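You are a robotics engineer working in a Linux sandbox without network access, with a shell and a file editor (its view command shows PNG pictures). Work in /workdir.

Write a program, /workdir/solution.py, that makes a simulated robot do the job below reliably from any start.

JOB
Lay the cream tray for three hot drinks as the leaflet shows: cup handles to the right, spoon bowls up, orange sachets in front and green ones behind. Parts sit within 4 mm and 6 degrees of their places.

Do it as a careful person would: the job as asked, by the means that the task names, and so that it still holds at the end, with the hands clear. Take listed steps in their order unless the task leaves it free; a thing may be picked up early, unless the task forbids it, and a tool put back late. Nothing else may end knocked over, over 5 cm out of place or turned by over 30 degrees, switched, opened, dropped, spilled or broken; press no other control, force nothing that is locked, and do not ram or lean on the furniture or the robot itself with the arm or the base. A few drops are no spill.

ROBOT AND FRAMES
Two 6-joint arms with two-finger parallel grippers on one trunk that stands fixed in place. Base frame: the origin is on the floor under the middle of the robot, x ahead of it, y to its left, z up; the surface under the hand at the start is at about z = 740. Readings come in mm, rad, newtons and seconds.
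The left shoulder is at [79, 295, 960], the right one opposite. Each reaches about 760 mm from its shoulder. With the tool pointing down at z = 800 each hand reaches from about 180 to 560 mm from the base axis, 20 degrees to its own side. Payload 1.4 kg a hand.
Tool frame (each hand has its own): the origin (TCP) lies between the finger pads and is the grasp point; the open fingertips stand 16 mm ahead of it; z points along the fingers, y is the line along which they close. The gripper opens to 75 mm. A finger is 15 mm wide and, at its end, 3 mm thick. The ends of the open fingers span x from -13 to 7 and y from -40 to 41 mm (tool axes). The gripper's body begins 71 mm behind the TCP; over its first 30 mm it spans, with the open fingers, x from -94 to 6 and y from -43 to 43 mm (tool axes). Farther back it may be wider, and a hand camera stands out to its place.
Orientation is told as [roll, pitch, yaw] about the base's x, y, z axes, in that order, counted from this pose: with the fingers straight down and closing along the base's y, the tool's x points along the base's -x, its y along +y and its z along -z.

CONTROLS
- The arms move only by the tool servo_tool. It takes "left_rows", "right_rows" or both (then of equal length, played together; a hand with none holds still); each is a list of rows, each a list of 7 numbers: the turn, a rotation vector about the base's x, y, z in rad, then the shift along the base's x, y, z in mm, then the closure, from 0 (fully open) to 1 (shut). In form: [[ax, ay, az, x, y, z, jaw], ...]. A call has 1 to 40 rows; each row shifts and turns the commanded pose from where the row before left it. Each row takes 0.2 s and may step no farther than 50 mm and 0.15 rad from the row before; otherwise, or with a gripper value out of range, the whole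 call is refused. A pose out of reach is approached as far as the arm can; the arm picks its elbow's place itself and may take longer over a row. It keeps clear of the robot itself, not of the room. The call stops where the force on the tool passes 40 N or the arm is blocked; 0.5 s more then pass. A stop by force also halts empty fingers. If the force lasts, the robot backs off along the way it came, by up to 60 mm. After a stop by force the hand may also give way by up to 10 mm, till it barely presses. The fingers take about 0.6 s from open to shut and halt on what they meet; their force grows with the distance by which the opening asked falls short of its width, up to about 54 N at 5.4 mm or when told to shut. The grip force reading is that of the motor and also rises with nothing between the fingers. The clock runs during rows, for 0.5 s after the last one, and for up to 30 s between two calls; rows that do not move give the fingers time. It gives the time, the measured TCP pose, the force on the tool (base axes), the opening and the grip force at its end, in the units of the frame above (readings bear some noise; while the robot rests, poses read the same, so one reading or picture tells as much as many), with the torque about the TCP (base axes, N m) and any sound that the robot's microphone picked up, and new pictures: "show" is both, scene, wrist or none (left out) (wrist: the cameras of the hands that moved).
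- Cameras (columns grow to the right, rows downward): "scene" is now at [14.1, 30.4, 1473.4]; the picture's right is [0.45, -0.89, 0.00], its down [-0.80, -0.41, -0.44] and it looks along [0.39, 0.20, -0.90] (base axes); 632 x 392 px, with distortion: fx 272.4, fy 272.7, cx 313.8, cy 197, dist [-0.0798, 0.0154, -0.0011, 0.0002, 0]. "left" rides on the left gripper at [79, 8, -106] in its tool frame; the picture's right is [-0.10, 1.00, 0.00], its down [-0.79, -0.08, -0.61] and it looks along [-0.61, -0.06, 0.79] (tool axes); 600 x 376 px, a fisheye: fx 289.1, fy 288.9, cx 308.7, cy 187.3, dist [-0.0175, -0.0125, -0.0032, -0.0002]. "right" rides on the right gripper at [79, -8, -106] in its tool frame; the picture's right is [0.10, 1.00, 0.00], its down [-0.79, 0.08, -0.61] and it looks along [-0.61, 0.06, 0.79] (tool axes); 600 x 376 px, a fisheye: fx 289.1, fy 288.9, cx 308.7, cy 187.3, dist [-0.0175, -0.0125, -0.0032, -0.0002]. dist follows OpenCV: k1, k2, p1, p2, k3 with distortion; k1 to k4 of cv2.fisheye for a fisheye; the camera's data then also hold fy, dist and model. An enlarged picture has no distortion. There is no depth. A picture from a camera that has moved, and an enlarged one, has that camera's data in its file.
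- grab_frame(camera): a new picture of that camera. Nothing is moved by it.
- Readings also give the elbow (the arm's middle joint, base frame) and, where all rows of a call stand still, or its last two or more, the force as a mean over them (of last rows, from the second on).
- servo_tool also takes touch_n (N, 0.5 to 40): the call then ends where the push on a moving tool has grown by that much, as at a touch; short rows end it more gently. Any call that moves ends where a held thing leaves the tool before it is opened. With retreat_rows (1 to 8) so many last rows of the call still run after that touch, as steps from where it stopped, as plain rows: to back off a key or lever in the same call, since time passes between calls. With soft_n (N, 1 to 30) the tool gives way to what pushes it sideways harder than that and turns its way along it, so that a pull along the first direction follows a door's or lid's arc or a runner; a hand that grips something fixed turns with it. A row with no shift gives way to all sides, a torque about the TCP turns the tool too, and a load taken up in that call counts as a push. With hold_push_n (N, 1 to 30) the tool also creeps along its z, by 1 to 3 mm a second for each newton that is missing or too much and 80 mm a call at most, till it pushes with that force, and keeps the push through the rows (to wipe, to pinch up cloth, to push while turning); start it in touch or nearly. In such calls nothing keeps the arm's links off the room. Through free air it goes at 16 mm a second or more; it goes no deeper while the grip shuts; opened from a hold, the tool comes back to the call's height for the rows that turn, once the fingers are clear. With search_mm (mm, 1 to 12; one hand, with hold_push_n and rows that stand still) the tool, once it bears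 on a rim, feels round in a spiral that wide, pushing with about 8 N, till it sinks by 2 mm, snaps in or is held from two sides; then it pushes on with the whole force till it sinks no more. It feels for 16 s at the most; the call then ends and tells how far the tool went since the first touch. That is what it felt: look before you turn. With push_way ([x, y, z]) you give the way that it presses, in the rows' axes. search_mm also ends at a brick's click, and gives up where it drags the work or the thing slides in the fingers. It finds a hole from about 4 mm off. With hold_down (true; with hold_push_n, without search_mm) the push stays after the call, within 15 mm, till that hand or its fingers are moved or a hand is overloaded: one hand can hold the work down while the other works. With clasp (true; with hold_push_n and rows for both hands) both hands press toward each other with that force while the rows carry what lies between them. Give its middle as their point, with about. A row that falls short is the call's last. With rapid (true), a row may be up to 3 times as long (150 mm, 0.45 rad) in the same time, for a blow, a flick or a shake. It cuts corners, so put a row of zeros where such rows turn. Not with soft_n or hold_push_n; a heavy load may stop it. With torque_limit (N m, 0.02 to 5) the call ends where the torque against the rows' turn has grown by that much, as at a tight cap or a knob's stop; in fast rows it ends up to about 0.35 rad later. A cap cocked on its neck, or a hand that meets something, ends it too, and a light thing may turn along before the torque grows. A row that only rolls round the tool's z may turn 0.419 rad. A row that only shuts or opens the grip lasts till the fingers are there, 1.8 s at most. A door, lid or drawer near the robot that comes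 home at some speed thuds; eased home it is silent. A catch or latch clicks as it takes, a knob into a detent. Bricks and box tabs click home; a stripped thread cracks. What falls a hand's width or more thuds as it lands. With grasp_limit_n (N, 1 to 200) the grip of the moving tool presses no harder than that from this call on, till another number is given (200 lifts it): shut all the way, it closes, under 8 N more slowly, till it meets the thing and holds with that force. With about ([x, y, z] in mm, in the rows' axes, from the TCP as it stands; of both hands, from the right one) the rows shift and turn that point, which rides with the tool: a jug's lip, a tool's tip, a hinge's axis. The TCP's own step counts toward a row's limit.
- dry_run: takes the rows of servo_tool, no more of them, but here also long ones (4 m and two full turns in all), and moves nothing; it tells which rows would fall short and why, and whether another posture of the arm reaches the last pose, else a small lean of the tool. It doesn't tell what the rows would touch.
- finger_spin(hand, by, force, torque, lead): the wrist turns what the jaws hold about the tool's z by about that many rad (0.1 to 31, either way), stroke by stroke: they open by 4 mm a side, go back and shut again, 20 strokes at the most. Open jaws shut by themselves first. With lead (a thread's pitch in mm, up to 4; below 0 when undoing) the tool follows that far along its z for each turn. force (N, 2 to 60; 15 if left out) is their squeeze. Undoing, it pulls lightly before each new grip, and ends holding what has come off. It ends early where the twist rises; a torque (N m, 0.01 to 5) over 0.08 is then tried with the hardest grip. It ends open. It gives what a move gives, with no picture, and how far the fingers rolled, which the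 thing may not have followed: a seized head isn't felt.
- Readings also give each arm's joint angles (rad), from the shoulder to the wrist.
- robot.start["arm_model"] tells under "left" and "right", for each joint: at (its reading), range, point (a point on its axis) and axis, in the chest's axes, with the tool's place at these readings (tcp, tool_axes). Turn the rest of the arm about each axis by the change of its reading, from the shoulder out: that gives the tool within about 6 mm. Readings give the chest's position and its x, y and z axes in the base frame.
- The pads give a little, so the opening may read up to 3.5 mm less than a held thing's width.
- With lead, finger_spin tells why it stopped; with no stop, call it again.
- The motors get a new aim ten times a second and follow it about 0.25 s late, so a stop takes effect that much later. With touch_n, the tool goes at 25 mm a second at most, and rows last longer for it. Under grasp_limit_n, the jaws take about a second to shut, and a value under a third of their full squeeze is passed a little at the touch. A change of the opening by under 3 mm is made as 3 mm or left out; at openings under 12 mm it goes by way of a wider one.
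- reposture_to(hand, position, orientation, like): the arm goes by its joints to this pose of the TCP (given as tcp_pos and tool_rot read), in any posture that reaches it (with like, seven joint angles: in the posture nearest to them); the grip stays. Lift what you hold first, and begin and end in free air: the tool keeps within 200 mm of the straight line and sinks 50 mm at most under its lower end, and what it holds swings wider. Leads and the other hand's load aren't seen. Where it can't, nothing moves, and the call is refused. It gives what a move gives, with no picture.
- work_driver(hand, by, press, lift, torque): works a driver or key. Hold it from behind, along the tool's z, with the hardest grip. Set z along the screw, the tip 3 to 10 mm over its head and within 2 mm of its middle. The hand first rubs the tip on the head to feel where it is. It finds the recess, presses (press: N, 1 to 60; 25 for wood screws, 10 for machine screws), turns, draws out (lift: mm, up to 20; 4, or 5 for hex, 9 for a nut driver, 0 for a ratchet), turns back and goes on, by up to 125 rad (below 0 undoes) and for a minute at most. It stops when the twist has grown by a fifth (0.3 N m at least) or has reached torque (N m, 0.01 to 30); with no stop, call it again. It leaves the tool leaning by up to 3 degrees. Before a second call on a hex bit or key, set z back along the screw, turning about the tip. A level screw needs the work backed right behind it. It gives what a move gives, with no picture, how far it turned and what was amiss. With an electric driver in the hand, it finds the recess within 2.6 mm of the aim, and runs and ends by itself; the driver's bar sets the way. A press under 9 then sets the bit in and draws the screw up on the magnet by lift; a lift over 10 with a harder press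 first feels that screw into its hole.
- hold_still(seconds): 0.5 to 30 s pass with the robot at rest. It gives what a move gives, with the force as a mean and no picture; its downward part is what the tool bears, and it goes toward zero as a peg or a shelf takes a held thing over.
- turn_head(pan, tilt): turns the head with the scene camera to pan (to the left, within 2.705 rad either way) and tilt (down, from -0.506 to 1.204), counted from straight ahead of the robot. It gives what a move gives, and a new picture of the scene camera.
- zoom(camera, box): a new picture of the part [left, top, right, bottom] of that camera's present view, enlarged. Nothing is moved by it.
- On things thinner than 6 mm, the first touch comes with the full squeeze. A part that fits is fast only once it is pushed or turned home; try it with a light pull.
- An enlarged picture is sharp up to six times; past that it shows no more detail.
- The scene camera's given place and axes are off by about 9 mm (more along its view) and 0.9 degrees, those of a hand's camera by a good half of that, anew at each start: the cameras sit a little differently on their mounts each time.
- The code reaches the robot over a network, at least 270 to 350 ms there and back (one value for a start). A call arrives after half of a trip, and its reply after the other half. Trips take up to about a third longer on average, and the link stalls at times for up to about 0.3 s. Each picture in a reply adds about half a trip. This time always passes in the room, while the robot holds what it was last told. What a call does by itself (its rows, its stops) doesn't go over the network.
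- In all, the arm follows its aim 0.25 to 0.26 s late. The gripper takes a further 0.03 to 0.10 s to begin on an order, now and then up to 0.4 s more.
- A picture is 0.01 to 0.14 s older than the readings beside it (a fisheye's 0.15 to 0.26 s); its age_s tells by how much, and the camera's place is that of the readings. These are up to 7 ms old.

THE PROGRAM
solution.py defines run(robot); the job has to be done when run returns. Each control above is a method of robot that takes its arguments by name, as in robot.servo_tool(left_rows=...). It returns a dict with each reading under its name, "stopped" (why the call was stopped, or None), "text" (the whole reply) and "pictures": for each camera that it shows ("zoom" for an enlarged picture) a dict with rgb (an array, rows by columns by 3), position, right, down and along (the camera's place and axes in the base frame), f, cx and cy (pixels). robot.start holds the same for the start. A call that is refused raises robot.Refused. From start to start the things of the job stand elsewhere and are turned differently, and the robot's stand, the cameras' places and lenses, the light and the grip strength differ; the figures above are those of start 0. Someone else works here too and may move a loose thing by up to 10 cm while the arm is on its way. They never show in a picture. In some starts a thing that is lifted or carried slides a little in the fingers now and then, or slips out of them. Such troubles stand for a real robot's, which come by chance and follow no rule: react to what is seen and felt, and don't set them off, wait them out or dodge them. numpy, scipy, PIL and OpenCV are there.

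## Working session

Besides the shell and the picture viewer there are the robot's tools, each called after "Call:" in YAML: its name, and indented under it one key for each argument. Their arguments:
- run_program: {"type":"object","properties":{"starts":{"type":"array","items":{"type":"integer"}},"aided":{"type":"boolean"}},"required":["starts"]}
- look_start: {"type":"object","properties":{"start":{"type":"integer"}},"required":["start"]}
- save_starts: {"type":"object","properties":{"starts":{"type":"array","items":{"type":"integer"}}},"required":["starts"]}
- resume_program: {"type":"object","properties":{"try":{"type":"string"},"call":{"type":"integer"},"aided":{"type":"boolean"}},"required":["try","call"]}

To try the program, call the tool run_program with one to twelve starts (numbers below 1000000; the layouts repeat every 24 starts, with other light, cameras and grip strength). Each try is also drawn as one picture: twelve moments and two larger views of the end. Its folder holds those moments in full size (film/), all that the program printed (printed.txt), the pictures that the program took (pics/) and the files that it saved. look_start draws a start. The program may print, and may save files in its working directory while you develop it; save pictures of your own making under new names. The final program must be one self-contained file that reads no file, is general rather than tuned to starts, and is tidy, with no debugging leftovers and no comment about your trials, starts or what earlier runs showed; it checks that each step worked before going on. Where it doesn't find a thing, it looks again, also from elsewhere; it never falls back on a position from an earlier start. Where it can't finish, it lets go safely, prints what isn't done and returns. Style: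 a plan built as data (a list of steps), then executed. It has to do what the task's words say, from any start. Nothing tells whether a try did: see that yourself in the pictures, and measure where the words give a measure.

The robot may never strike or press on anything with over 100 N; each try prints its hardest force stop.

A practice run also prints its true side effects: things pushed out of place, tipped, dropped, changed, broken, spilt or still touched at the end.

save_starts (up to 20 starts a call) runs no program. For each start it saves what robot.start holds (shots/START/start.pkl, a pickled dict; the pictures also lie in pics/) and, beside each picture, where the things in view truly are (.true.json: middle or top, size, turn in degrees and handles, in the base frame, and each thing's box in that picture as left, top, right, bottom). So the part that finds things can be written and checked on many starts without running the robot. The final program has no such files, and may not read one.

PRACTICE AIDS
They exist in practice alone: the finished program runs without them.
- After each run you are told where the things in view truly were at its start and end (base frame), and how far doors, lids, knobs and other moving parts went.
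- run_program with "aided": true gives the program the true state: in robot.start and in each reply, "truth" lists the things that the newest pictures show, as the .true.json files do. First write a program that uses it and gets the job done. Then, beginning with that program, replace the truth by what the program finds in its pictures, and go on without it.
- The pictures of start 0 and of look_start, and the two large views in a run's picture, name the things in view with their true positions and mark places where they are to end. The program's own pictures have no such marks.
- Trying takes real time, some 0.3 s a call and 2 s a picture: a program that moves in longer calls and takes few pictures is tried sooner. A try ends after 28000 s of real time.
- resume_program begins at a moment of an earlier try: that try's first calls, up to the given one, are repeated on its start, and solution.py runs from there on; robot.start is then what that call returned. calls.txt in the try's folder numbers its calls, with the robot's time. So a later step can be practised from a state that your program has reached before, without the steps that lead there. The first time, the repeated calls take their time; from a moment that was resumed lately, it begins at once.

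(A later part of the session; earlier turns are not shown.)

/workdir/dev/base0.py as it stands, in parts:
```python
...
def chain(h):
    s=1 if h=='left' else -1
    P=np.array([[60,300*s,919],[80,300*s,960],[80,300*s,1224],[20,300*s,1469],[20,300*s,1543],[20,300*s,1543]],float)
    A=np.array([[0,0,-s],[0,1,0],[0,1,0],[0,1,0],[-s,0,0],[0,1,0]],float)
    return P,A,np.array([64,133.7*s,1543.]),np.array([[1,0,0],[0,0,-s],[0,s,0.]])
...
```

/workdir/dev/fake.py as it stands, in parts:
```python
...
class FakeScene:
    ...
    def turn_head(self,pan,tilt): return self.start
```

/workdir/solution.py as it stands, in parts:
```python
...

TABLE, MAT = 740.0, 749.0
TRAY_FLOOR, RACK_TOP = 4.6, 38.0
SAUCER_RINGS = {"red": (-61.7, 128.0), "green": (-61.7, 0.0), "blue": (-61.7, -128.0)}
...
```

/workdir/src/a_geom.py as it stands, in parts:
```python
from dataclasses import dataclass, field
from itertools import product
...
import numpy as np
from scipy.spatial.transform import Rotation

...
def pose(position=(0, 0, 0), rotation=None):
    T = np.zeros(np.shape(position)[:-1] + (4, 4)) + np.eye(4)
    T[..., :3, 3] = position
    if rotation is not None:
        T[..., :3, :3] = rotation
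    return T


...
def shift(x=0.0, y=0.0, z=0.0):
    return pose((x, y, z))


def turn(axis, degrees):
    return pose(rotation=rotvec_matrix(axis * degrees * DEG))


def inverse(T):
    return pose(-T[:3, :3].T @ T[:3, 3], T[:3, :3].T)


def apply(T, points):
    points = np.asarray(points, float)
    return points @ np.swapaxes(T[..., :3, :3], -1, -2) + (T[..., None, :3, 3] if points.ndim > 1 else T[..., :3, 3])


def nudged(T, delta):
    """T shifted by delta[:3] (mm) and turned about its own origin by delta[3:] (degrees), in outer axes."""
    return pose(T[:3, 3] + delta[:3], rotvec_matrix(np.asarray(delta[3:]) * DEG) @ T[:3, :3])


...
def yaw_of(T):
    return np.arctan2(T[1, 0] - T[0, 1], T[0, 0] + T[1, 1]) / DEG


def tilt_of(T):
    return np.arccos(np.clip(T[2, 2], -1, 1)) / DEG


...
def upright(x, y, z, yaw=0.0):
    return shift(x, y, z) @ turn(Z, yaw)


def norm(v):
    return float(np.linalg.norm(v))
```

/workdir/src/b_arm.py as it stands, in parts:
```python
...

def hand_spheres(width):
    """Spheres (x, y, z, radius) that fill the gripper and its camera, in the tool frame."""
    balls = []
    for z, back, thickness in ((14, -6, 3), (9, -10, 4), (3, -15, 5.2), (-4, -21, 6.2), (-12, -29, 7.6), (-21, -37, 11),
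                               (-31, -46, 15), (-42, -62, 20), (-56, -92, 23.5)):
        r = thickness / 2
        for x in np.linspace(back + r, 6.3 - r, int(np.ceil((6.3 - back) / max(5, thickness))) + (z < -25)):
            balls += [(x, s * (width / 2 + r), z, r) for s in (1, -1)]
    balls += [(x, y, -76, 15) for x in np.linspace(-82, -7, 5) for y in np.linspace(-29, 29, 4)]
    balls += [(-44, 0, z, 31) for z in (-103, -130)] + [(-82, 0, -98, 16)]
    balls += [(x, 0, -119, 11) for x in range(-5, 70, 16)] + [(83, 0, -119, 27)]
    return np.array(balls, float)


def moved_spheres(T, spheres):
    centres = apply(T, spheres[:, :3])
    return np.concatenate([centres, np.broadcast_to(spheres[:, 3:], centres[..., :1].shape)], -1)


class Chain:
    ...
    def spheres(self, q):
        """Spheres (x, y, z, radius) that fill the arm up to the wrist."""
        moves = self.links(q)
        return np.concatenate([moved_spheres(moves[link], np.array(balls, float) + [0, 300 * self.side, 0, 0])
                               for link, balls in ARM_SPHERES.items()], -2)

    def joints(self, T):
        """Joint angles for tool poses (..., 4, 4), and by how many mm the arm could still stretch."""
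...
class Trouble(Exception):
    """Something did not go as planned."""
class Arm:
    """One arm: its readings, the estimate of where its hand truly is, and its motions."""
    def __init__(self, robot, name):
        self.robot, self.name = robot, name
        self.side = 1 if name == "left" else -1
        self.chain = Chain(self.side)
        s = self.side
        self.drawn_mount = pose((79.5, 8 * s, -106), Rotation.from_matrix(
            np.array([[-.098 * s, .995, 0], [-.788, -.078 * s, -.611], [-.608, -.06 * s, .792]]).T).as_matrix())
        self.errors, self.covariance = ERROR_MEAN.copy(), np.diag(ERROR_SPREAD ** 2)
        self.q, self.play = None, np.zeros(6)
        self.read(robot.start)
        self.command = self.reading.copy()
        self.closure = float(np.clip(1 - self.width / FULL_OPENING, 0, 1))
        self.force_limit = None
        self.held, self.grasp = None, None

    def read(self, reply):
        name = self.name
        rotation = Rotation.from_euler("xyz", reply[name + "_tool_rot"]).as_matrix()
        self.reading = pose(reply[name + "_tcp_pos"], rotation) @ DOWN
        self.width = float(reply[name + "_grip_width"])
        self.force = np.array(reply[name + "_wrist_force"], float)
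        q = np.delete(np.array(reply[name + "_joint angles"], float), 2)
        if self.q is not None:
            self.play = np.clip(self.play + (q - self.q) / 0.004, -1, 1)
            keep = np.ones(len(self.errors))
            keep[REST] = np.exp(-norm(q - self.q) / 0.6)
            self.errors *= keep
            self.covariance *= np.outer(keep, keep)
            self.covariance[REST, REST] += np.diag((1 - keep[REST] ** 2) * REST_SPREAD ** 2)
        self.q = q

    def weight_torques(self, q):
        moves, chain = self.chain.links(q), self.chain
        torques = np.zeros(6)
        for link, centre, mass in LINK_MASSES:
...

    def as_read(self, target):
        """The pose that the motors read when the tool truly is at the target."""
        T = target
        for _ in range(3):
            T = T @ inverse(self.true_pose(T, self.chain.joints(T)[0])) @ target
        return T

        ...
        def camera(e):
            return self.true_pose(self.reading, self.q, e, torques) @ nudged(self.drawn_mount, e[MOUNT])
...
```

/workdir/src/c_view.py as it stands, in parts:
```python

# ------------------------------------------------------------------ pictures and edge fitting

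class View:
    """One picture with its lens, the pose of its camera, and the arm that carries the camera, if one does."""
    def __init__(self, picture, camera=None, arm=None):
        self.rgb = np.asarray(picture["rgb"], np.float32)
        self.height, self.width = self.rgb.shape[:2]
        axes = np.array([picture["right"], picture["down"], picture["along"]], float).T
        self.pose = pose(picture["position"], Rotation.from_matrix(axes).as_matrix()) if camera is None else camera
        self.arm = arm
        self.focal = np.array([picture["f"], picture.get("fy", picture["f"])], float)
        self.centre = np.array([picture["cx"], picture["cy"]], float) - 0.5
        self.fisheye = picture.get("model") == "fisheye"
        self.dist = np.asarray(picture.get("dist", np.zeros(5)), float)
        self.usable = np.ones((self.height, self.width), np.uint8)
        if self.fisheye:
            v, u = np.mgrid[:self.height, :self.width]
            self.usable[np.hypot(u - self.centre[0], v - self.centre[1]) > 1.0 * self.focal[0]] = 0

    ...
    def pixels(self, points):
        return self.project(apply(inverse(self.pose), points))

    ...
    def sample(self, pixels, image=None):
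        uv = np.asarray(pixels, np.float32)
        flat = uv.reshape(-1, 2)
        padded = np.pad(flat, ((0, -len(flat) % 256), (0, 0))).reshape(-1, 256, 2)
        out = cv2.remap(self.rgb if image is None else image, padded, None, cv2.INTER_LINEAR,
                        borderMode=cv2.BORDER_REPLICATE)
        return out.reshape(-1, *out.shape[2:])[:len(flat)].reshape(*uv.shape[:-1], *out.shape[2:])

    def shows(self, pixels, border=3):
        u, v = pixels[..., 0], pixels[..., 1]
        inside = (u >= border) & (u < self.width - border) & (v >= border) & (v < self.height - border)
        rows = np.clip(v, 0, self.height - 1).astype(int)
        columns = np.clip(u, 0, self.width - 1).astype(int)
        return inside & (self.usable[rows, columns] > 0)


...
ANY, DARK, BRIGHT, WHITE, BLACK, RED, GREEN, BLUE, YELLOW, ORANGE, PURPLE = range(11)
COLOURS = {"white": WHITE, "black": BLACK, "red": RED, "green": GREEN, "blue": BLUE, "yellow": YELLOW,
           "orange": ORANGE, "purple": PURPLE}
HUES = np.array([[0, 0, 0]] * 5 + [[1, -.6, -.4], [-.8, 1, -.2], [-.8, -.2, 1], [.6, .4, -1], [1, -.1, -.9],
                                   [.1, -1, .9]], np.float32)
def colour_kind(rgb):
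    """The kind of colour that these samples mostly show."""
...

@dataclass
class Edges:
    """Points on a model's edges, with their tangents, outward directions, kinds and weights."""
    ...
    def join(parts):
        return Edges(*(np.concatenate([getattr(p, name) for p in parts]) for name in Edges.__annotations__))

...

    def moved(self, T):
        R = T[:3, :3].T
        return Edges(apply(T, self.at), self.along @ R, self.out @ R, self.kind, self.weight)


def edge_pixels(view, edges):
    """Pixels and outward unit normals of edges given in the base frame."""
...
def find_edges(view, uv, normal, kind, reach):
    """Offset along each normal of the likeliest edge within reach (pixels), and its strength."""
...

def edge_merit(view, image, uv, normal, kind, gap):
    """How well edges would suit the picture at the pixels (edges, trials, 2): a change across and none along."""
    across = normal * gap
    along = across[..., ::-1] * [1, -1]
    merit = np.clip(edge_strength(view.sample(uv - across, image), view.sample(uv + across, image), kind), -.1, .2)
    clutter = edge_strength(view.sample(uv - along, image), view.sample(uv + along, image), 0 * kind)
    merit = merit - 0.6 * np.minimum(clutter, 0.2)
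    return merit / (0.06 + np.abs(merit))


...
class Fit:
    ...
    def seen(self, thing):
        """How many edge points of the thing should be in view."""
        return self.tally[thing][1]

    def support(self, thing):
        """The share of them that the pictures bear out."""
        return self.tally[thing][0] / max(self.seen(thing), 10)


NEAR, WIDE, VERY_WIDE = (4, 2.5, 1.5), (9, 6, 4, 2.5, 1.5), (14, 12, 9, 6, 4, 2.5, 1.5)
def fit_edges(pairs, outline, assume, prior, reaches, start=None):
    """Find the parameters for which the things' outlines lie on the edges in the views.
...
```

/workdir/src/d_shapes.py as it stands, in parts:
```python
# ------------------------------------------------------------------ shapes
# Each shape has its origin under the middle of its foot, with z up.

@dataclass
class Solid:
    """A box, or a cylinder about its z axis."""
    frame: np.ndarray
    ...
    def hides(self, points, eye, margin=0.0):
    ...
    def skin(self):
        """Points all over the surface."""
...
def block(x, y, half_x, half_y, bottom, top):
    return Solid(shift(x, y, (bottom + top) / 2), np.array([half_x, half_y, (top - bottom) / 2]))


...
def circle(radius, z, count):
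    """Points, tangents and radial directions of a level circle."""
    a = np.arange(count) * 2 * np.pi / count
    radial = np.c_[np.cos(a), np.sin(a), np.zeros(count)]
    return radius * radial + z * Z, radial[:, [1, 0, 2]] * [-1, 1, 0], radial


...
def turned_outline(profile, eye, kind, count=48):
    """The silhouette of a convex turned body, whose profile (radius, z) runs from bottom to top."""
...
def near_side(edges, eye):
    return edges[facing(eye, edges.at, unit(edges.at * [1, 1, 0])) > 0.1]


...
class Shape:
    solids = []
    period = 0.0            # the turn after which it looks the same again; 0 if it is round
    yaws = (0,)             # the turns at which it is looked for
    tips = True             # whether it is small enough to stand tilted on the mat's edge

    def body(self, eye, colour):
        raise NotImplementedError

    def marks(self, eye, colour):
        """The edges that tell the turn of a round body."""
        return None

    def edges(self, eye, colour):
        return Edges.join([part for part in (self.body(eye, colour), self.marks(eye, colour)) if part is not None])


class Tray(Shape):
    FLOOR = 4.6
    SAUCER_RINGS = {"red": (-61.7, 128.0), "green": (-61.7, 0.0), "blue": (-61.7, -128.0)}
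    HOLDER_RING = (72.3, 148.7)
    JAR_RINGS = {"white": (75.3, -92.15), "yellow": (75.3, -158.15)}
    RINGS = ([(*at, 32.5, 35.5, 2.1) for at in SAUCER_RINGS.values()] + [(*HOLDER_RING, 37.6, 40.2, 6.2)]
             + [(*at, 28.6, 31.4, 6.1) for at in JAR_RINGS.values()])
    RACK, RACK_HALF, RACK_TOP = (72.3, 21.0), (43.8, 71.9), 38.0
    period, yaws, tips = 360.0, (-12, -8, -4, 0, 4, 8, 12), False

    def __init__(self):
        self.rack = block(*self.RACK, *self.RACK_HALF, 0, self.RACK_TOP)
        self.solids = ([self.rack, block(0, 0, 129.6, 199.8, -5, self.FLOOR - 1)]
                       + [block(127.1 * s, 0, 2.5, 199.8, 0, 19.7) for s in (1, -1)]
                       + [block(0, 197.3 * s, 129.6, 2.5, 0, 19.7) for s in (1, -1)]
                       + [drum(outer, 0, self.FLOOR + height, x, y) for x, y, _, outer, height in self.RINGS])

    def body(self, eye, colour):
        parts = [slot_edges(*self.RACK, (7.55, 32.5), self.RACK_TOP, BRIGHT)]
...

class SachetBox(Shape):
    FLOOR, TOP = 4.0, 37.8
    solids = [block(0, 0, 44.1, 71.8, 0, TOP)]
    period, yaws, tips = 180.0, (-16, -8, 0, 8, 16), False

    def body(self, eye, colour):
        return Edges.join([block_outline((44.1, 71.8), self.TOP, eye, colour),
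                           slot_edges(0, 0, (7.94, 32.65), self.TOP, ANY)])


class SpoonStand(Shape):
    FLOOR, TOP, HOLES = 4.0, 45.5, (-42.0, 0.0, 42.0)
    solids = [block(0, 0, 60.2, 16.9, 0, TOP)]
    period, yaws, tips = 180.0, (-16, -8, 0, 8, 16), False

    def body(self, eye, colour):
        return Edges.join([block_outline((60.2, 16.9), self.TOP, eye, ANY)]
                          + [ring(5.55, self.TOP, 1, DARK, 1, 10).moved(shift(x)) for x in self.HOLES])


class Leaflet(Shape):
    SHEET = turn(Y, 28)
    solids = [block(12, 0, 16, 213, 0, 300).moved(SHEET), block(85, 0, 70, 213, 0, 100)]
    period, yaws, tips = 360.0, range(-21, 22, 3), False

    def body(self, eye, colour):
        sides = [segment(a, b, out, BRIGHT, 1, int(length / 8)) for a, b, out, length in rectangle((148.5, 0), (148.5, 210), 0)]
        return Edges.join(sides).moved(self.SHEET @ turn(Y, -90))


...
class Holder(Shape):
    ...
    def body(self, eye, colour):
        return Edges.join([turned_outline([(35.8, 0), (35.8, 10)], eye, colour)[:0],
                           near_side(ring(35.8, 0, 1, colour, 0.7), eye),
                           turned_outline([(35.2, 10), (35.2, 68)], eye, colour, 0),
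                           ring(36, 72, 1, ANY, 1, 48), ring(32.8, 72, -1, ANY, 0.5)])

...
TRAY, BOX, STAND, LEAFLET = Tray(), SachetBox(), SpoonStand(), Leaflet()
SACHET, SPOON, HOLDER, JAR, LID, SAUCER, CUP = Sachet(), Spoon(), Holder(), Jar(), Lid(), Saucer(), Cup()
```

View /workdir/m.png

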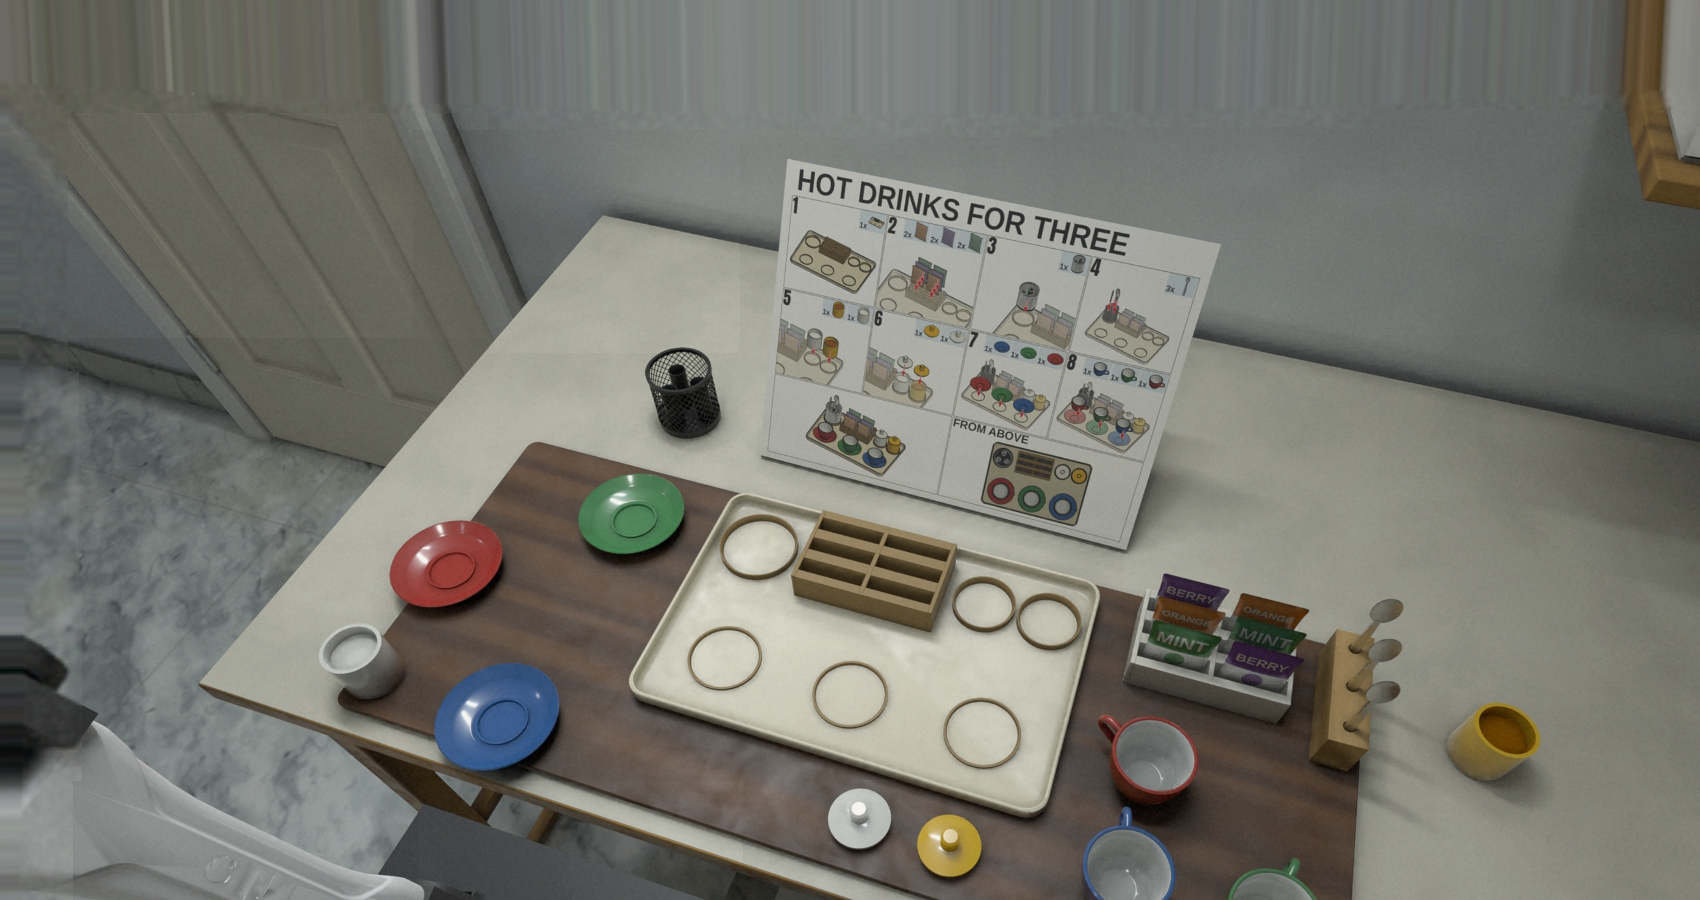

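```bash
cd /workdir && python3 - <<'EOF'
s=open('src/c_view.py').read()
a=s.index('def edge_merit');b=s.index('@dataclass\nclass Fit')
s=s[:a]+'''def edge_merit(view, uv, normal, kind, blur):
    """How well edges would suit the picture at the pixels (edges, trials, 2): a change across and none along."""
    merit = np.zeros(uv.shape[:2])
    for k in np.unique(kind):
        g, n = view.sample(uv[kind == k], view.gradient(k, blur)), normal[kind == k, None]
        across = g[..., 0] * n[..., 0] + g[..., 1] * n[..., 1]
        along = g[..., 0] * n[..., 1] - g[..., 1] * n[..., 0]
        merit[kind == k] = (np.abs(across) if k in (ANY, WHITE) else across) - 0.8 * np.abs(along)
    return merit


def best_shift(view, edges, reach):
    """The shift in the picture, within reach (pixels), that brings the edges best onto the picture's."""
    if len(edges) < 8:
        return np.zeros(2)
    edges = edges.thinned(200)
    uv, normal = edge_pixels(view, edges)
    axis = np.arange(-reach, reach + 0.1, 1.5)
    shifts = np.stack(np.meshgrid(axis, axis), -1).reshape(-1, 2)
    at = uv[:, None] + shifts
    merit = edges.weight @ (edge_merit(view, at, normal, edges.kind, 1.2) * view.shows(at, 0))
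    return shifts[(merit * (1 - 0.15 * (shifts ** 2).sum(1) / reach ** 2)).argmax()]


'''+s[b:]
s=s.replace('''    def moved(self, T):
        R = T[:3, :3].T''','''    def thinned(self, count):
        return self[np.unique(np.linspace(0, len(self) - 1, count).astype(int))]

    def moved(self, T):
        R = T[:3, :3].T''')
s=s.replace('''    def shows(self, pixels, border=3):''','''    def gradient(self, kind, blur):
        """For each pixel the way in which an edge of this kind would face outward; its length tends to 1."""
        if (kind, blur) not in self.gradients:
            image = cv2.GaussianBlur(self.rgb, (0, 0), blur) + 10
            light = image.sum(-1, keepdims=True)
            if kind in (ANY, WHITE):
                planes = np.log(image) / 2
            elif kind in (DARK, BLACK, BRIGHT):
                planes = np.log(light) / (-2 if kind == BRIGHT else 2)
            else:
                planes = -(image @ HUES[kind])[..., None] / light
            g = np.stack(np.gradient(planes, axis=(1, 0)), -1) * 3 * blur
            length = np.linalg.norm(g, axis=-1, keepdims=True)
            strongest = length.argmax(2)[:, :, None]
            self.gradients[kind, blur] = np.take_along_axis(g / (0.05 + length), strongest, 2)[:, :, 0].astype(np.float32)
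        return self.gradients[kind, blur]

    def shows(self, pixels, border=3):''').replace("        self.arm = arm\n","        self.arm, self.gradients = arm, {}\n")
open('src/c_view.py','w').write(s)

s=open('src/d_shapes.py').read()
s=s.replace('''        return Edges.join([turned_outline([(35.8, 0), (35.8, 10)], eye, colour)[:0],
                           near_side(''','''        return Edges.join([near_side(''')
s=s.replace("a = np.arange(count) * 2 * np.pi / count","a = np.linspace(0, 2 * np.pi, count, endpoint=False)")
open('src/d_shapes.py','w').write(s)

s=open('src/b_arm.py').read()
s=s.replace("def hand_spheres(width):","def hand_spheres(width, side):").replace("[(83, 0, -119, 27)]","[(83, 8 * side, -119, 24)]")
s=s.replace("        self.q, self.play = None, np.zeros(6)\n","        self.q, self.play = None, np.zeros(6)\n        self.held, self.grip = None, None\n")
s=s.replace("        self.force_limit = None\n        self.held, self.grasp = None, None\n","")
s=s.replace("        self.q = q\n\n    def weight","        self.q = q\n        if self.held:\n            self.held.pose = self.tool @ self.grip\n\n    def weight")
s=s.replace('''    def as_read(self''','''    def spheres(self, tool=None):
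        """Spheres that fill the arm and the hand as they stand."""
        tool = self.tool if tool is None else tool
        return np.vstack([self.chain.spheres(self.chain.joints(tool)[0]),
                          moved_spheres(tool, hand_spheres(self.width, self.side))])

    def as_read(self''')
open('src/b_arm.py','w').write(s)
s=open('src/a_geom.py').read()
s=s.replace("from dataclasses import dataclass, field","from dataclasses import dataclass").replace("from scipy.spatial","from scipy.linalg import block_diag\nfrom scipy.ndimage import maximum_filter\nfrom scipy.spatial")
open('src/a_geom.py','w').write(s)
EOF
cat > src/e_world.py <<'EOF'

# ------------------------------------------------------------------ what the robot knows of its table

TABLE, MAT = 740.0, 749.0
WORK_AREA = np.array([[180.0, -580.0], [820.0, 880.0]])
ROBOT_PLATE = block(0, 0, 172, 432, 800, 863)
HEAD_POSE = {"pan": 0.3, "tilt": 1.0}
HEAD_CAMERA_SPREAD = (9, 9, 12, 1, 1, 1)
STEADY = (1e-3,) * 6
SETTLED, FOUND, FOUND_LEVEL = (0.8, 0.8, 0.5, 0.5, 0.5, 1.0), (8, 8, 4, 5, 5, 8), (8, 8, 0.3, 0.1, 0.1, 5)
SEEN_WELL, BORNE_OUT = 25, 0.5


def spread(deviations):
    return np.diag(np.square(deviations, dtype=float))


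@dataclass(eq=False)
class Thing:
    name: str
    shape: Shape
    colour: int = ANY
    pose: np.ndarray = None
    covariance: np.ndarray = None

    @property
    def solids(self):
        return [solid.moved(self.pose) for solid in self.shape.solids]

    @property
    def middle(self):
        return apply(self.pose, self.shape.middle)

    def put(self, T, deviations=SETTLED):
        self.pose, self.covariance = T, spread(deviations)


class World:
    """The things on the table, placed in the frame of the head camera, and the ways to look at them."""

    def __init__(self, robot, arms):
        self.robot, self.arms, self.things = robot, arms, []
        self.scene = self.tray = None

    def solids(self, but=()):
        return [ROBOT_PLATE] + [solid for thing in self.things if thing not in but for solid in thing.solids]

    def hidden(self, view, points, thing=None):
        """Which of the points lie behind another thing or behind the robot."""
        eye = view.pose[:3, 3]
        hidden = np.zeros(len(points), bool)
        for solid in self.solids(but=[thing]):
            hidden |= solid.hides(points, eye, 0.3)
        ranges = np.linalg.norm(points - eye, axis=1, keepdims=True)
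        for arm in self.arms:
            own = arm is view.arm
            balls = arm.spheres(view.pose @ inverse(arm.mount) if own else None)
            centres, radii = balls[:, :3] - eye, balls[:, 3] + (1.0 if own else 2.0)
            distances = np.linalg.norm(centres, axis=1)
            ahead = (points - eye) / ranges @ centres.T
            crossed = (distances ** 2 - ahead ** 2 < radii ** 2) & (ahead > 0) & (ahead < ranges + radii)
            hidden |= crossed[:, distances > radii + 15].any(1)
        return hidden

    def outline(self, view, thing):
        edges = thing.shape.edges(apply(inverse(thing.pose), view.pose[:3, 3]), thing.colour)
        edges = edges[view.shows(view.pixels(apply(thing.pose, edges.at)))]
        return edges[~self.hidden(view, apply(thing.pose, edges.at), thing)]

    def fit(self, views, things, reaches, landmarks=(), camera=spread(STEADY), start=None):
        """Fit the first view's camera, with this covariance, and the things to the pictures; landmarks stay put.

        A thing in the hand that took the first view moves with the camera, and within the fingers.
        """
        eye, origin, arm = views[0], views[0].pose, views[0].arm
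        poses = [thing.pose for thing in things]

        def assume(x):
            eye.pose = nudged(origin, x[:6])
            for thing, T, delta in zip(things, poses, x[6:].reshape(-1, 6)):
                held = arm and thing is arm.held
                thing.pose = eye.pose @ inverse(arm.mount) @ nudged(np.eye(4), delta) @ arm.grip if held else nudged(T, delta)
        prior = block_diag(camera, *[thing.covariance for thing in things])
        start = None if start is None else np.pad(start, (0, len(prior) - len(start)))
        return fit_edges(list(product(views, [*things, *landmarks])), self.outline, assume, prior, reaches, start)

    def refit(self, views, thing, reaches=WIDE):
        """Fit one thing and return the fit's support; if that is poor or little is in view, leave the thing as it was."""
        before = thing.pose
        fit = self.fit(views, [thing], reaches)
        if fit.seen(thing) < SEEN_WELL:
            thing.pose = before
            return None
        if fit.support(thing) < BORNE_OUT:
            thing.pose = before
        else:
            thing.covariance = fit.covariance[6:, 6:] + spread(thing.shape.drift)
        return fit.support(thing)

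    def colour_seen(self, view, thing):
        edges = self.outline(view, thing)
        edges = edges[edges.kind == thing.colour].moved(thing.pose)
        if len(edges) < 5:
            return None
        uv, normal = edge_pixels(view, edges)
        scale = view.focal[0] / norm(thing.middle - view.pose[:3, 3])
        return colour_kind(view.sample(uv - normal * max(1.8 * scale, 1.5)))

    def zoom(self, point, radius):
        """An enlarged picture of the head camera round a point."""
        scene = self.scene
        middle = scene.pixels(point)
        half = min(radius / norm(point - scene.pose[:3, 3]) * scene.focal[0], scene.height / 2)
        middle = np.clip(middle, half, np.array([scene.width, scene.height]) - half)
        box = [float(v) for v in (*middle - half, *middle + half)]
        return View(self.robot.zoom(camera="scene", box=box)["pictures"]["zoom"], scene.pose)

    def close_up(self, thing):
        return self.zoom(thing.middle, max(1.15 * thing.shape.radius, 130))

    def overview(self):
        return [self.zoom(np.array([400.0, y, MAT]), 440) for y in (480, -150)]

    def open_ground(self, view, thing):
        """A picture that is 1 where nothing that is known stands in the way."""
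        v, u = np.mgrid[:view.height:6, :view.width:6]
        rays = view.rays(np.c_[u.ravel(), v.ravel()]) @ view.pose[:3, :3].T
        points = view.pose[:3, 3] + rays * (MAT + 22 - view.pose[2, 3]) / np.minimum(rays[:, 2:], -0.05)
        free = ~self.hidden(view, points, thing).reshape(v.shape)
        return cv2.resize(free.astype(np.float32), (view.width, view.height)) * view.usable

    def sightings(self, view, thing, area):
        """Poses within the area at which the thing's outline would suit the picture, with their merits."""
        shape, ground, found = thing.shape, self.open_ground(view, thing), []
        distance = norm(view.pose[:3, 3] - [*np.mean(area, axis=0), MAT])
        step, cell = 4.0, 4.0 * np.clip(distance // 16, 12, 50)
        axis = np.arange(-cell / 2 - step, cell / 2 + step + 0.1, step)
        shifts = np.stack(np.meshgrid(axis, axis, [0]), -1).reshape(-1, 3)
        blur = round(float(np.clip(2.0 * view.focal[0] / distance, 1.2, 3.0)), 1)
        for x, y in product(*[np.arange(low + cell / 2, high + cell / 2, cell) for low, high in area.T]):
            if not view.shows(view.pixels(shifts[::97] + [x, y, MAT])).any():
                continue
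            for rest in shape.rests:
                T = shift(x, y, MAT) @ rest
                edges = shape.body(apply(inverse(T), view.pose[:3, 3]), thing.colour).thinned(shape.samples).moved(T)
                uv = view.pixels(edges.at[:, None] + shifts)
                shown = view.sample(uv, ground) * view.shows(uv)
                merit = edge_merit(view, uv, edge_pixels(view, edges)[1], edges.kind, blur)
                merit = edges.weight @ (merit * shown) / np.maximum(edges.weight @ shown, 0.65 * edges.weight.sum())
                peaks = (maximum_filter(merit.reshape(len(axis), -1), 5).ravel() == merit) & (merit > 0.1)
                found += [(merit[i], view, pose(shifts[i]) @ T) for i in np.flatnonzero(peaks)]
        return found

    def face(self, view, thing):
        """Turn a round thing so that its handle or its tubes suit the picture."""
        trials = []
        for yaw in np.arange(0, thing.shape.period, 4.0):
            T = thing.pose @ turn(Z, yaw)
            marks = thing.shape.marks(apply(inverse(T), view.pose[:3, 3]), thing.colour)
            if marks is None:
                return
            if len(marks):
                uv, normal = edge_pixels(view, marks.moved(T))
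                merit = edge_merit(view, uv[:, None], normal, marks.kind, 1.2)[:, 0] * view.shows(uv)
                trials.append((merit.sum() / (len(marks) + 10), yaw))
        if trials:
            thing.pose = thing.pose @ turn(Z, max(trials)[1])

    def search(self, thing, views, area=WORK_AREA):
        """Look for the thing all over the area. Returns whether it was found."""
        others = self.solids(but=[thing])
        found = sorted((s for view in views for s in self.sightings(view, thing, area)), key=lambda s: -s[0])
        before, tried, best = (thing.pose, thing.covariance), [], (BORNE_OUT, None)
        for _, view, T in found:
            core = apply(T, thing.shape.middle)
            if any(solid.distance(core) < 0 for solid in others) or any(norm(core - other) < 15 for other in tried):
                continue
            tried.append(core)
            thing.put(T, FOUND if thing.shape.tips else FOUND_LEVEL)
            fit = self.fit([view], [thing], WIDE[1:])
            right_colour = thing.colour == ANY or self.colour_seen(view, thing) == thing.colour
            if right_colour and fit.seen(thing) >= SEEN_WELL and fit.support(thing) > best[0]:
                best = fit.support(thing), thing.pose, view
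            if best[0] > 0.8 or len(tried) == 6:
                break
        if best[1] is None:
            thing.pose, thing.covariance = before
            return False
        thing.pose, view = best[1:]
        view = view if view.arm else self.close_up(thing)
        self.refit([view], thing, WIDE)
        self.face(view, thing)
        thing.covariance = spread(FOUND if thing.shape.tips else FOUND_LEVEL)
        self.refit([view], thing, WIDE[1:])
        if thing not in self.things:
            self.things.append(thing)
        return True

    def find_tray(self):
        """Find the tray, and by it the true pose of the head camera."""
        self.scene = View(self.robot.turn_head(**HEAD_POSE)["pictures"]["scene"])
        tray, views = Thing("tray", TRAY), self.overview()
        for _, _, T in sorted((s for view in views for s in self.sightings(view, tray, WORK_AREA)), key=lambda s: -s[0])[:4]:
            tray.put(T, (30, 30, 0.1, 0.02, 0.02, 4))
            view = self.close_up(tray)
            fit = self.fit([view], [tray], VERY_WIDE + WIDE, camera=spread(HEAD_CAMERA_SPREAD))
            if fit.support(tray) > 0.6:
                self.scene.pose, self.tray = view.pose, tray
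                tray.covariance = spread(tray.shape.drift)
                self.things.append(tray)
                return
        raise Trouble("the tray is not in view")

EOF
python3 - <<'EOF'
s=open('/workdir/src/d_shapes.py').read()
s=s.replace('''    yaws = (0,)             # the turns at which it is looked for
    tips = True             # whether it is small enough to stand tilted on the mat's edge
''','''    rests = [shift(z=-3)]   # the poses, from the mat's top, in which it is looked for
    samples = 50            # how many edge points that takes
    tips = True             # whether it is small enough to stand tilted on the mat's edge
    drift = (0.8, 0.8, 0.6, 0.6, 0.6, 1.5)      # how far a fitted pose is still doubted at the next look

    def __init__(self):
        self.skin = np.vstack([solid.skin() for solid in self.solids])
        self.middle = (self.skin.min(0) + self.skin.max(0)) / 2 * Z
        self.radius = np.linalg.norm(self.skin - self.middle, axis=1).max()
''')
s=s.replace('''class Tray(Shape):
''','''class Furniture(Shape):
    """The large things that stand level and are not carried."""
    rests = [turn(Z, yaw) for yaw in (-12, -6, 0, 6, 12)]
    period, tips, drift = 180.0, False, (0.5, 0.5, 0.2, 0.05, 0.05, 0.3)


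class Tray(Furniture):
''').replace("class SachetBox(Shape)","class SachetBox(Furniture)").replace("class SpoonStand(Shape)","class SpoonStand(Furniture)").replace("class Leaflet(Shape)","class Leaflet(Furniture)")
s=s.replace("    period, yaws, tips = 180.0, (-16, -8, 0, 8, 16), False\n","")
s=s.replace("    period, yaws, tips = 360.0, (-12, -8, -4, 0, 4, 8, 12), False\n","    rests, samples = [turn(Z, yaw) for yaw in range(-9, 10, 3)], 90\n")
s=s.replace("    period, yaws, tips = 360.0, range(-21, 22, 3), False\n","    rests = [upright(0, 0, TABLE - MAT, yaw) for yaw in range(-21, 22, 3)]\n")
s=s.replace("for x, y, _, outer, height in self.RINGS])\n","for x, y, _, outer, height in self.RINGS])\n        super().__init__()\n")
s=s.replace("# Each shape has its origin under the middle of its foot, with z up.\n","# Each shape has its origin under the middle of its foot, with z up.\n\nTABLE, MAT = 740.0, 749.0\n\n")
open('/workdir/src/d_shapes.py','w').write(s)
s=open('/workdir/src/e_world.py').read().replace("TABLE, MAT = 740.0, 749.0\n","")
open('/workdir/src/e_world.py','w').write(s)
EOF
cat > dev/lib.py <<'EOF'
import pickle,glob,os,sys,time
os.environ.setdefault('OMP_NUM_THREADS','1');os.environ.setdefault('OPENBLAS_NUM_THREADS','1')
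for f in sorted(glob.glob('/workdir/src/*.py')): exec(compile(open(f).read(),f,'exec'))
exec(open('/workdir/dev/fake.py').read())
np.set_printoptions(precision=2,suppress=True,linewidth=170)
def draw(W,view,things,s=1.0,gamma=.7,crop=None):
    im=cv2.resize((255*(view.rgb[...,::-1]/255)**gamma).astype(np.uint8),None,fx=s,fy=s,interpolation=cv2.INTER_CUBIC)
    for t in things:
        e=W.outline(view,t)
        if len(e)==0: continue
        uv,n=edge_pixels(view,e.moved(t.pose));gap,st=find_edges(view,uv,n,e.kind,1.5)
        for u,g,k in zip(uv,gap,st): cv2.circle(im,tuple(np.round(((u+.5)*s-.5)*16).astype(int)),16,(255,0,255) if abs(g)<1 and k>.02 else (0,255,255),-1,cv2.LINE_AA,4)
    if crop is not None:
        c=(view.pixels(crop[0])*s).astype(int);r=crop[1];im=np.pad(im,((r,r),(r,r),(0,0)));c=np.clip(c,0,[im.shape[1]-2*r,im.shape[0]-2*r]);im=im[c[1]:c[1]+2*r,c[0]:c[0]+2*r]
    return im
def grid(ims,cols,out='/workdir/m.png'):
    H=max(i.shape[0] for i in ims);W=max(i.shape[1] for i in ims)
    M=np.zeros((H*((len(ims)+cols-1)//cols),W*cols,3),np.uint8)
    for k,i in enumerate(ims): M[k//cols*H:k//cols*H+i.shape[0],k%cols*W:k%cols*W+i.shape[1]]=i
    cv2.imwrite(out,M)
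EOF
cat > dev/t1.py <<'EOF'
exec(open('/workdir/dev/lib.py').read())
for s in map(int,sys.argv[1:]):
    F=FakeScene(s);W=World(F,[Arm(F,'left'),Arm(F,'right')]);t0=time.time()
    W.find_tray();tr=F.truth[0];print(s,'tray',W.tray.pose[:3,3],yaw_of(W.tray.pose),tr['centre'],tr['yaw'],round(time.time()-t0,1))
    views=W.overview()
    L=[('leaflet',LEAFLET,ANY),('box',BOX,WHITE),('stand',STAND,ANY)]+[(c+' cup',CUP,COLOURS[c]) for c in('red','green','blue')]+[(c+' saucer',SAUCER,COLOURS[c]) for c in('red','green','blue')]+[('holder',HOLDER,BLACK)]+[(c+' '+n,sh,COLOURS[c]) for n,sh in(('jar',JAR),('lid',LID)) for c in('yellow','white')]
    ims=[]
    for n,sh,c in L:
        t=Thing(n,sh,c);t0=time.time();ok=W.search(t,views)
        if ok:
            v=W.close_up(t);f=W.fit([v],[t],NEAR);tt=[x for x in F.truth if n in x['name']]
            print('  ',n,t.pose[:3,3],round(yaw_of(t.pose)),round(tilt_of(t.pose),1),round(f.support(t),2),f.seen(t),round(time.time()-t0,1),[(x['centre'],x['yaw'],x['tilt']) for x in tt]);ims.append(draw(W,v,[t],1 if sh.tips else .5,crop=(t.middle,150)))
        else: print('  ',n,'NOT FOUND')
    grid(ims,5)
EOF
python3 dev/t1.py 1
```

```text
1 tray [467.08 187.59 749.  ] -1.0066578333313103 [466.0, 186.0, 768.0] -90.0 11.0
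   leaflet [671.49 179.18 739.97] -2 0.0 0.59 88.0 11.7 []
   box [ 539.41 -125.5   748.83] -1 0.0 0.69 176.0 5.1 []
   stand [ 524.64 -245.23  748.96] -1 0.0 0.72 85.0 4.6 []
   red cup [403.34 -86.86 748.07] 59 0.7 0.84 136.0 2.1 [([412.0, -79.0, 775.0], 60.0, 0)]
   green cup [ 296.58 -195.65  747.03] -16 0.7 0.78 129.0 2.2 [([313.0, -202.0, 775.0], -15.0, 0)]
   blue cup [298.7  -82.33 746.76] 9 0.4 0.84 128.0 2.2 [([313.0, -84.0, 775.0], 10.0, 0)]
   red saucer [422.97 627.48 747.09] 0 1.6 0.7 94.0 1.9 [([413.0, 623.0, 759.0], 99.0, 0)]
   green saucer [535.59 474.7  750.83] 0 0.9 0.85 94.0 2.1 [([531.0, 476.0, 759.0], -90.0, 0)]
   blue saucer [282.45 482.95 751.39] 0 0.9 0.85 94.0 2.1 [([277.0, 480.0, 759.0], -3.0, 0)]
   holder [707.91 491.13 741.29] 40 2.1 0.61 184.0 2.5 [([703.0, 494.0, 776.0], 71.0, 0)]
   yellow jar [ 525.4  -379.19  735.9 ] 0 0.5 0.82 120.0 2.2 []
   white jar [295.04 632.64 747.31] 0 5.0 0.6 120.0 2.2 []
   yellow lid [292.07  60.88 744.56] 0 0.1 0.76 66.0 2.0 []
   white lid [292.62 141.59 744.34] 0 3.2 0.83 66.0 2.0 []
```

View /workdir/m.png

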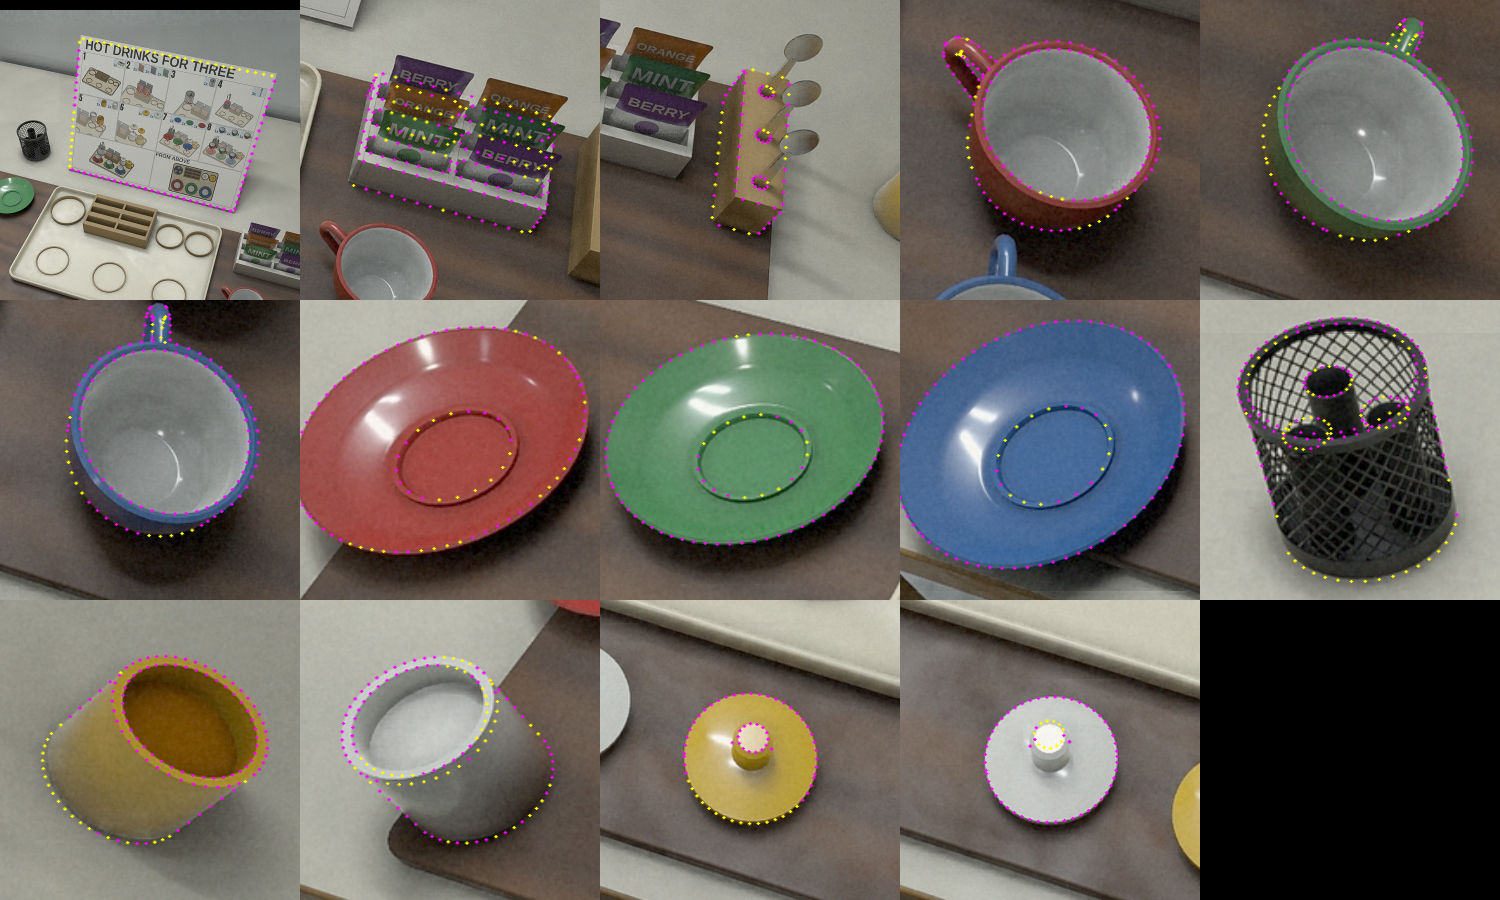

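```bash
cd /workdir && python3 -m cProfile -s tottime dev/t1.py 1 | grep -A16 tottime | cut -c1-140
cat > /tmp/m.py <<'EOF'
import pickle,glob,os,sys,time
for f in sorted(glob.glob('/workdir/old/*.py')): exec(open(f).read())
np.set_printoptions(precision=2,suppress=True,linewidth=170)
LOG=pickle.load(open('/workdir/runs/008_start1/log.pkl','rb'))
from collections import Counter
print(Counter(l['name'] for l in LOG))
ims=[]
for n,ks in (('holder',(0,1,2)),('spoon',(0,1,2)),('lid',(0,1)),('gsaucer',(1,)),('box',(1,2,3))):
    L=[l for l in LOG if l['name']==n]
    for k in ks:
        im=L[min(k,len(L)-1)]['zoom']['rgb'];im=cv2.resize(im,None,fx=380/max(im.shape),fy=380/max(im.shape),interpolation=cv2.INTER_AREA)
        M=np.zeros((380,380,3),np.uint8);M[:im.shape[0],:im.shape[1]]=(255*(im[...,::-1]/255)**.7);ims.append(M)
cv2.imwrite('/workdir/m.png',np.vstack([np.hstack(ims[i:i+4]) for i in (0,4,8)]))
EOF
python3 /tmp/m.py
```

```text
   ncalls  tottime  percall  cumtime  percall filename:lineno(function)
    12664   20.923    0.002   29.172    0.002 c_view.py:22(project)
   150998    9.915    0.000    9.915    0.000 {method 'reduce' of 'numpy.ufunc' objects}
     4161    3.581    0.001    4.802    0.001 c_view.py:78(shows)
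    63900    2.931    0.000    3.051    0.000 a_geom.py:50(apply)
     6790    2.753    0.000    2.753    0.000 {remap}
       30    2.251    0.075   35.125    1.171 e_world.py:131(sightings)
     2149    2.004    0.001    5.130    0.002 c_view.py:176(edge_merit)
    14867    1.146    0.000    1.146    0.000 {method 'sort' of 'numpy.ndarray' objects}
       33    0.705    0.021   18.166    0.550 <string>:10(render)
      422    0.660    0.002    4.734    0.011 e_world.py:47(hidden)
    84678    0.624    0.000    0.624    0.000 {method 'astype' of 'numpy.ndarray' objects}
   150060    0.622    0.000    0.959    0.000 _stride_tricks_impl.py:340(_broadcast_to)
     9991    0.600    0.000    0.601    0.000 _methods.py:98(_clip)
    10869    0.496    0.000    2.997    0.000 d_shapes.py:25(hides)
   328708    0.453    0.000    0.453    0.000 {built-in method numpy.asarray}
     6804    0.307    0.000    0.338    0.000 _arraypad_impl.py:85(_pad_simple)
Counter({'gsaucer': 5, 'wpot': 5, 'lid': 5, 'spoon': 5, 'gcup': 5, 'bsaucer': 4, 'ypot': 4, 'box': 3, 'scenetray': 3, 'holder': 2, 'scene': 1, 's_holder': 1, 's_gsaucer': 1, 's_bsaucer': 1, 's_wpot': 1, 's_lid': 1, 's_box': 1, 's_spoon': 1, 's_gcup': 1, 's_ypot': 1})
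```

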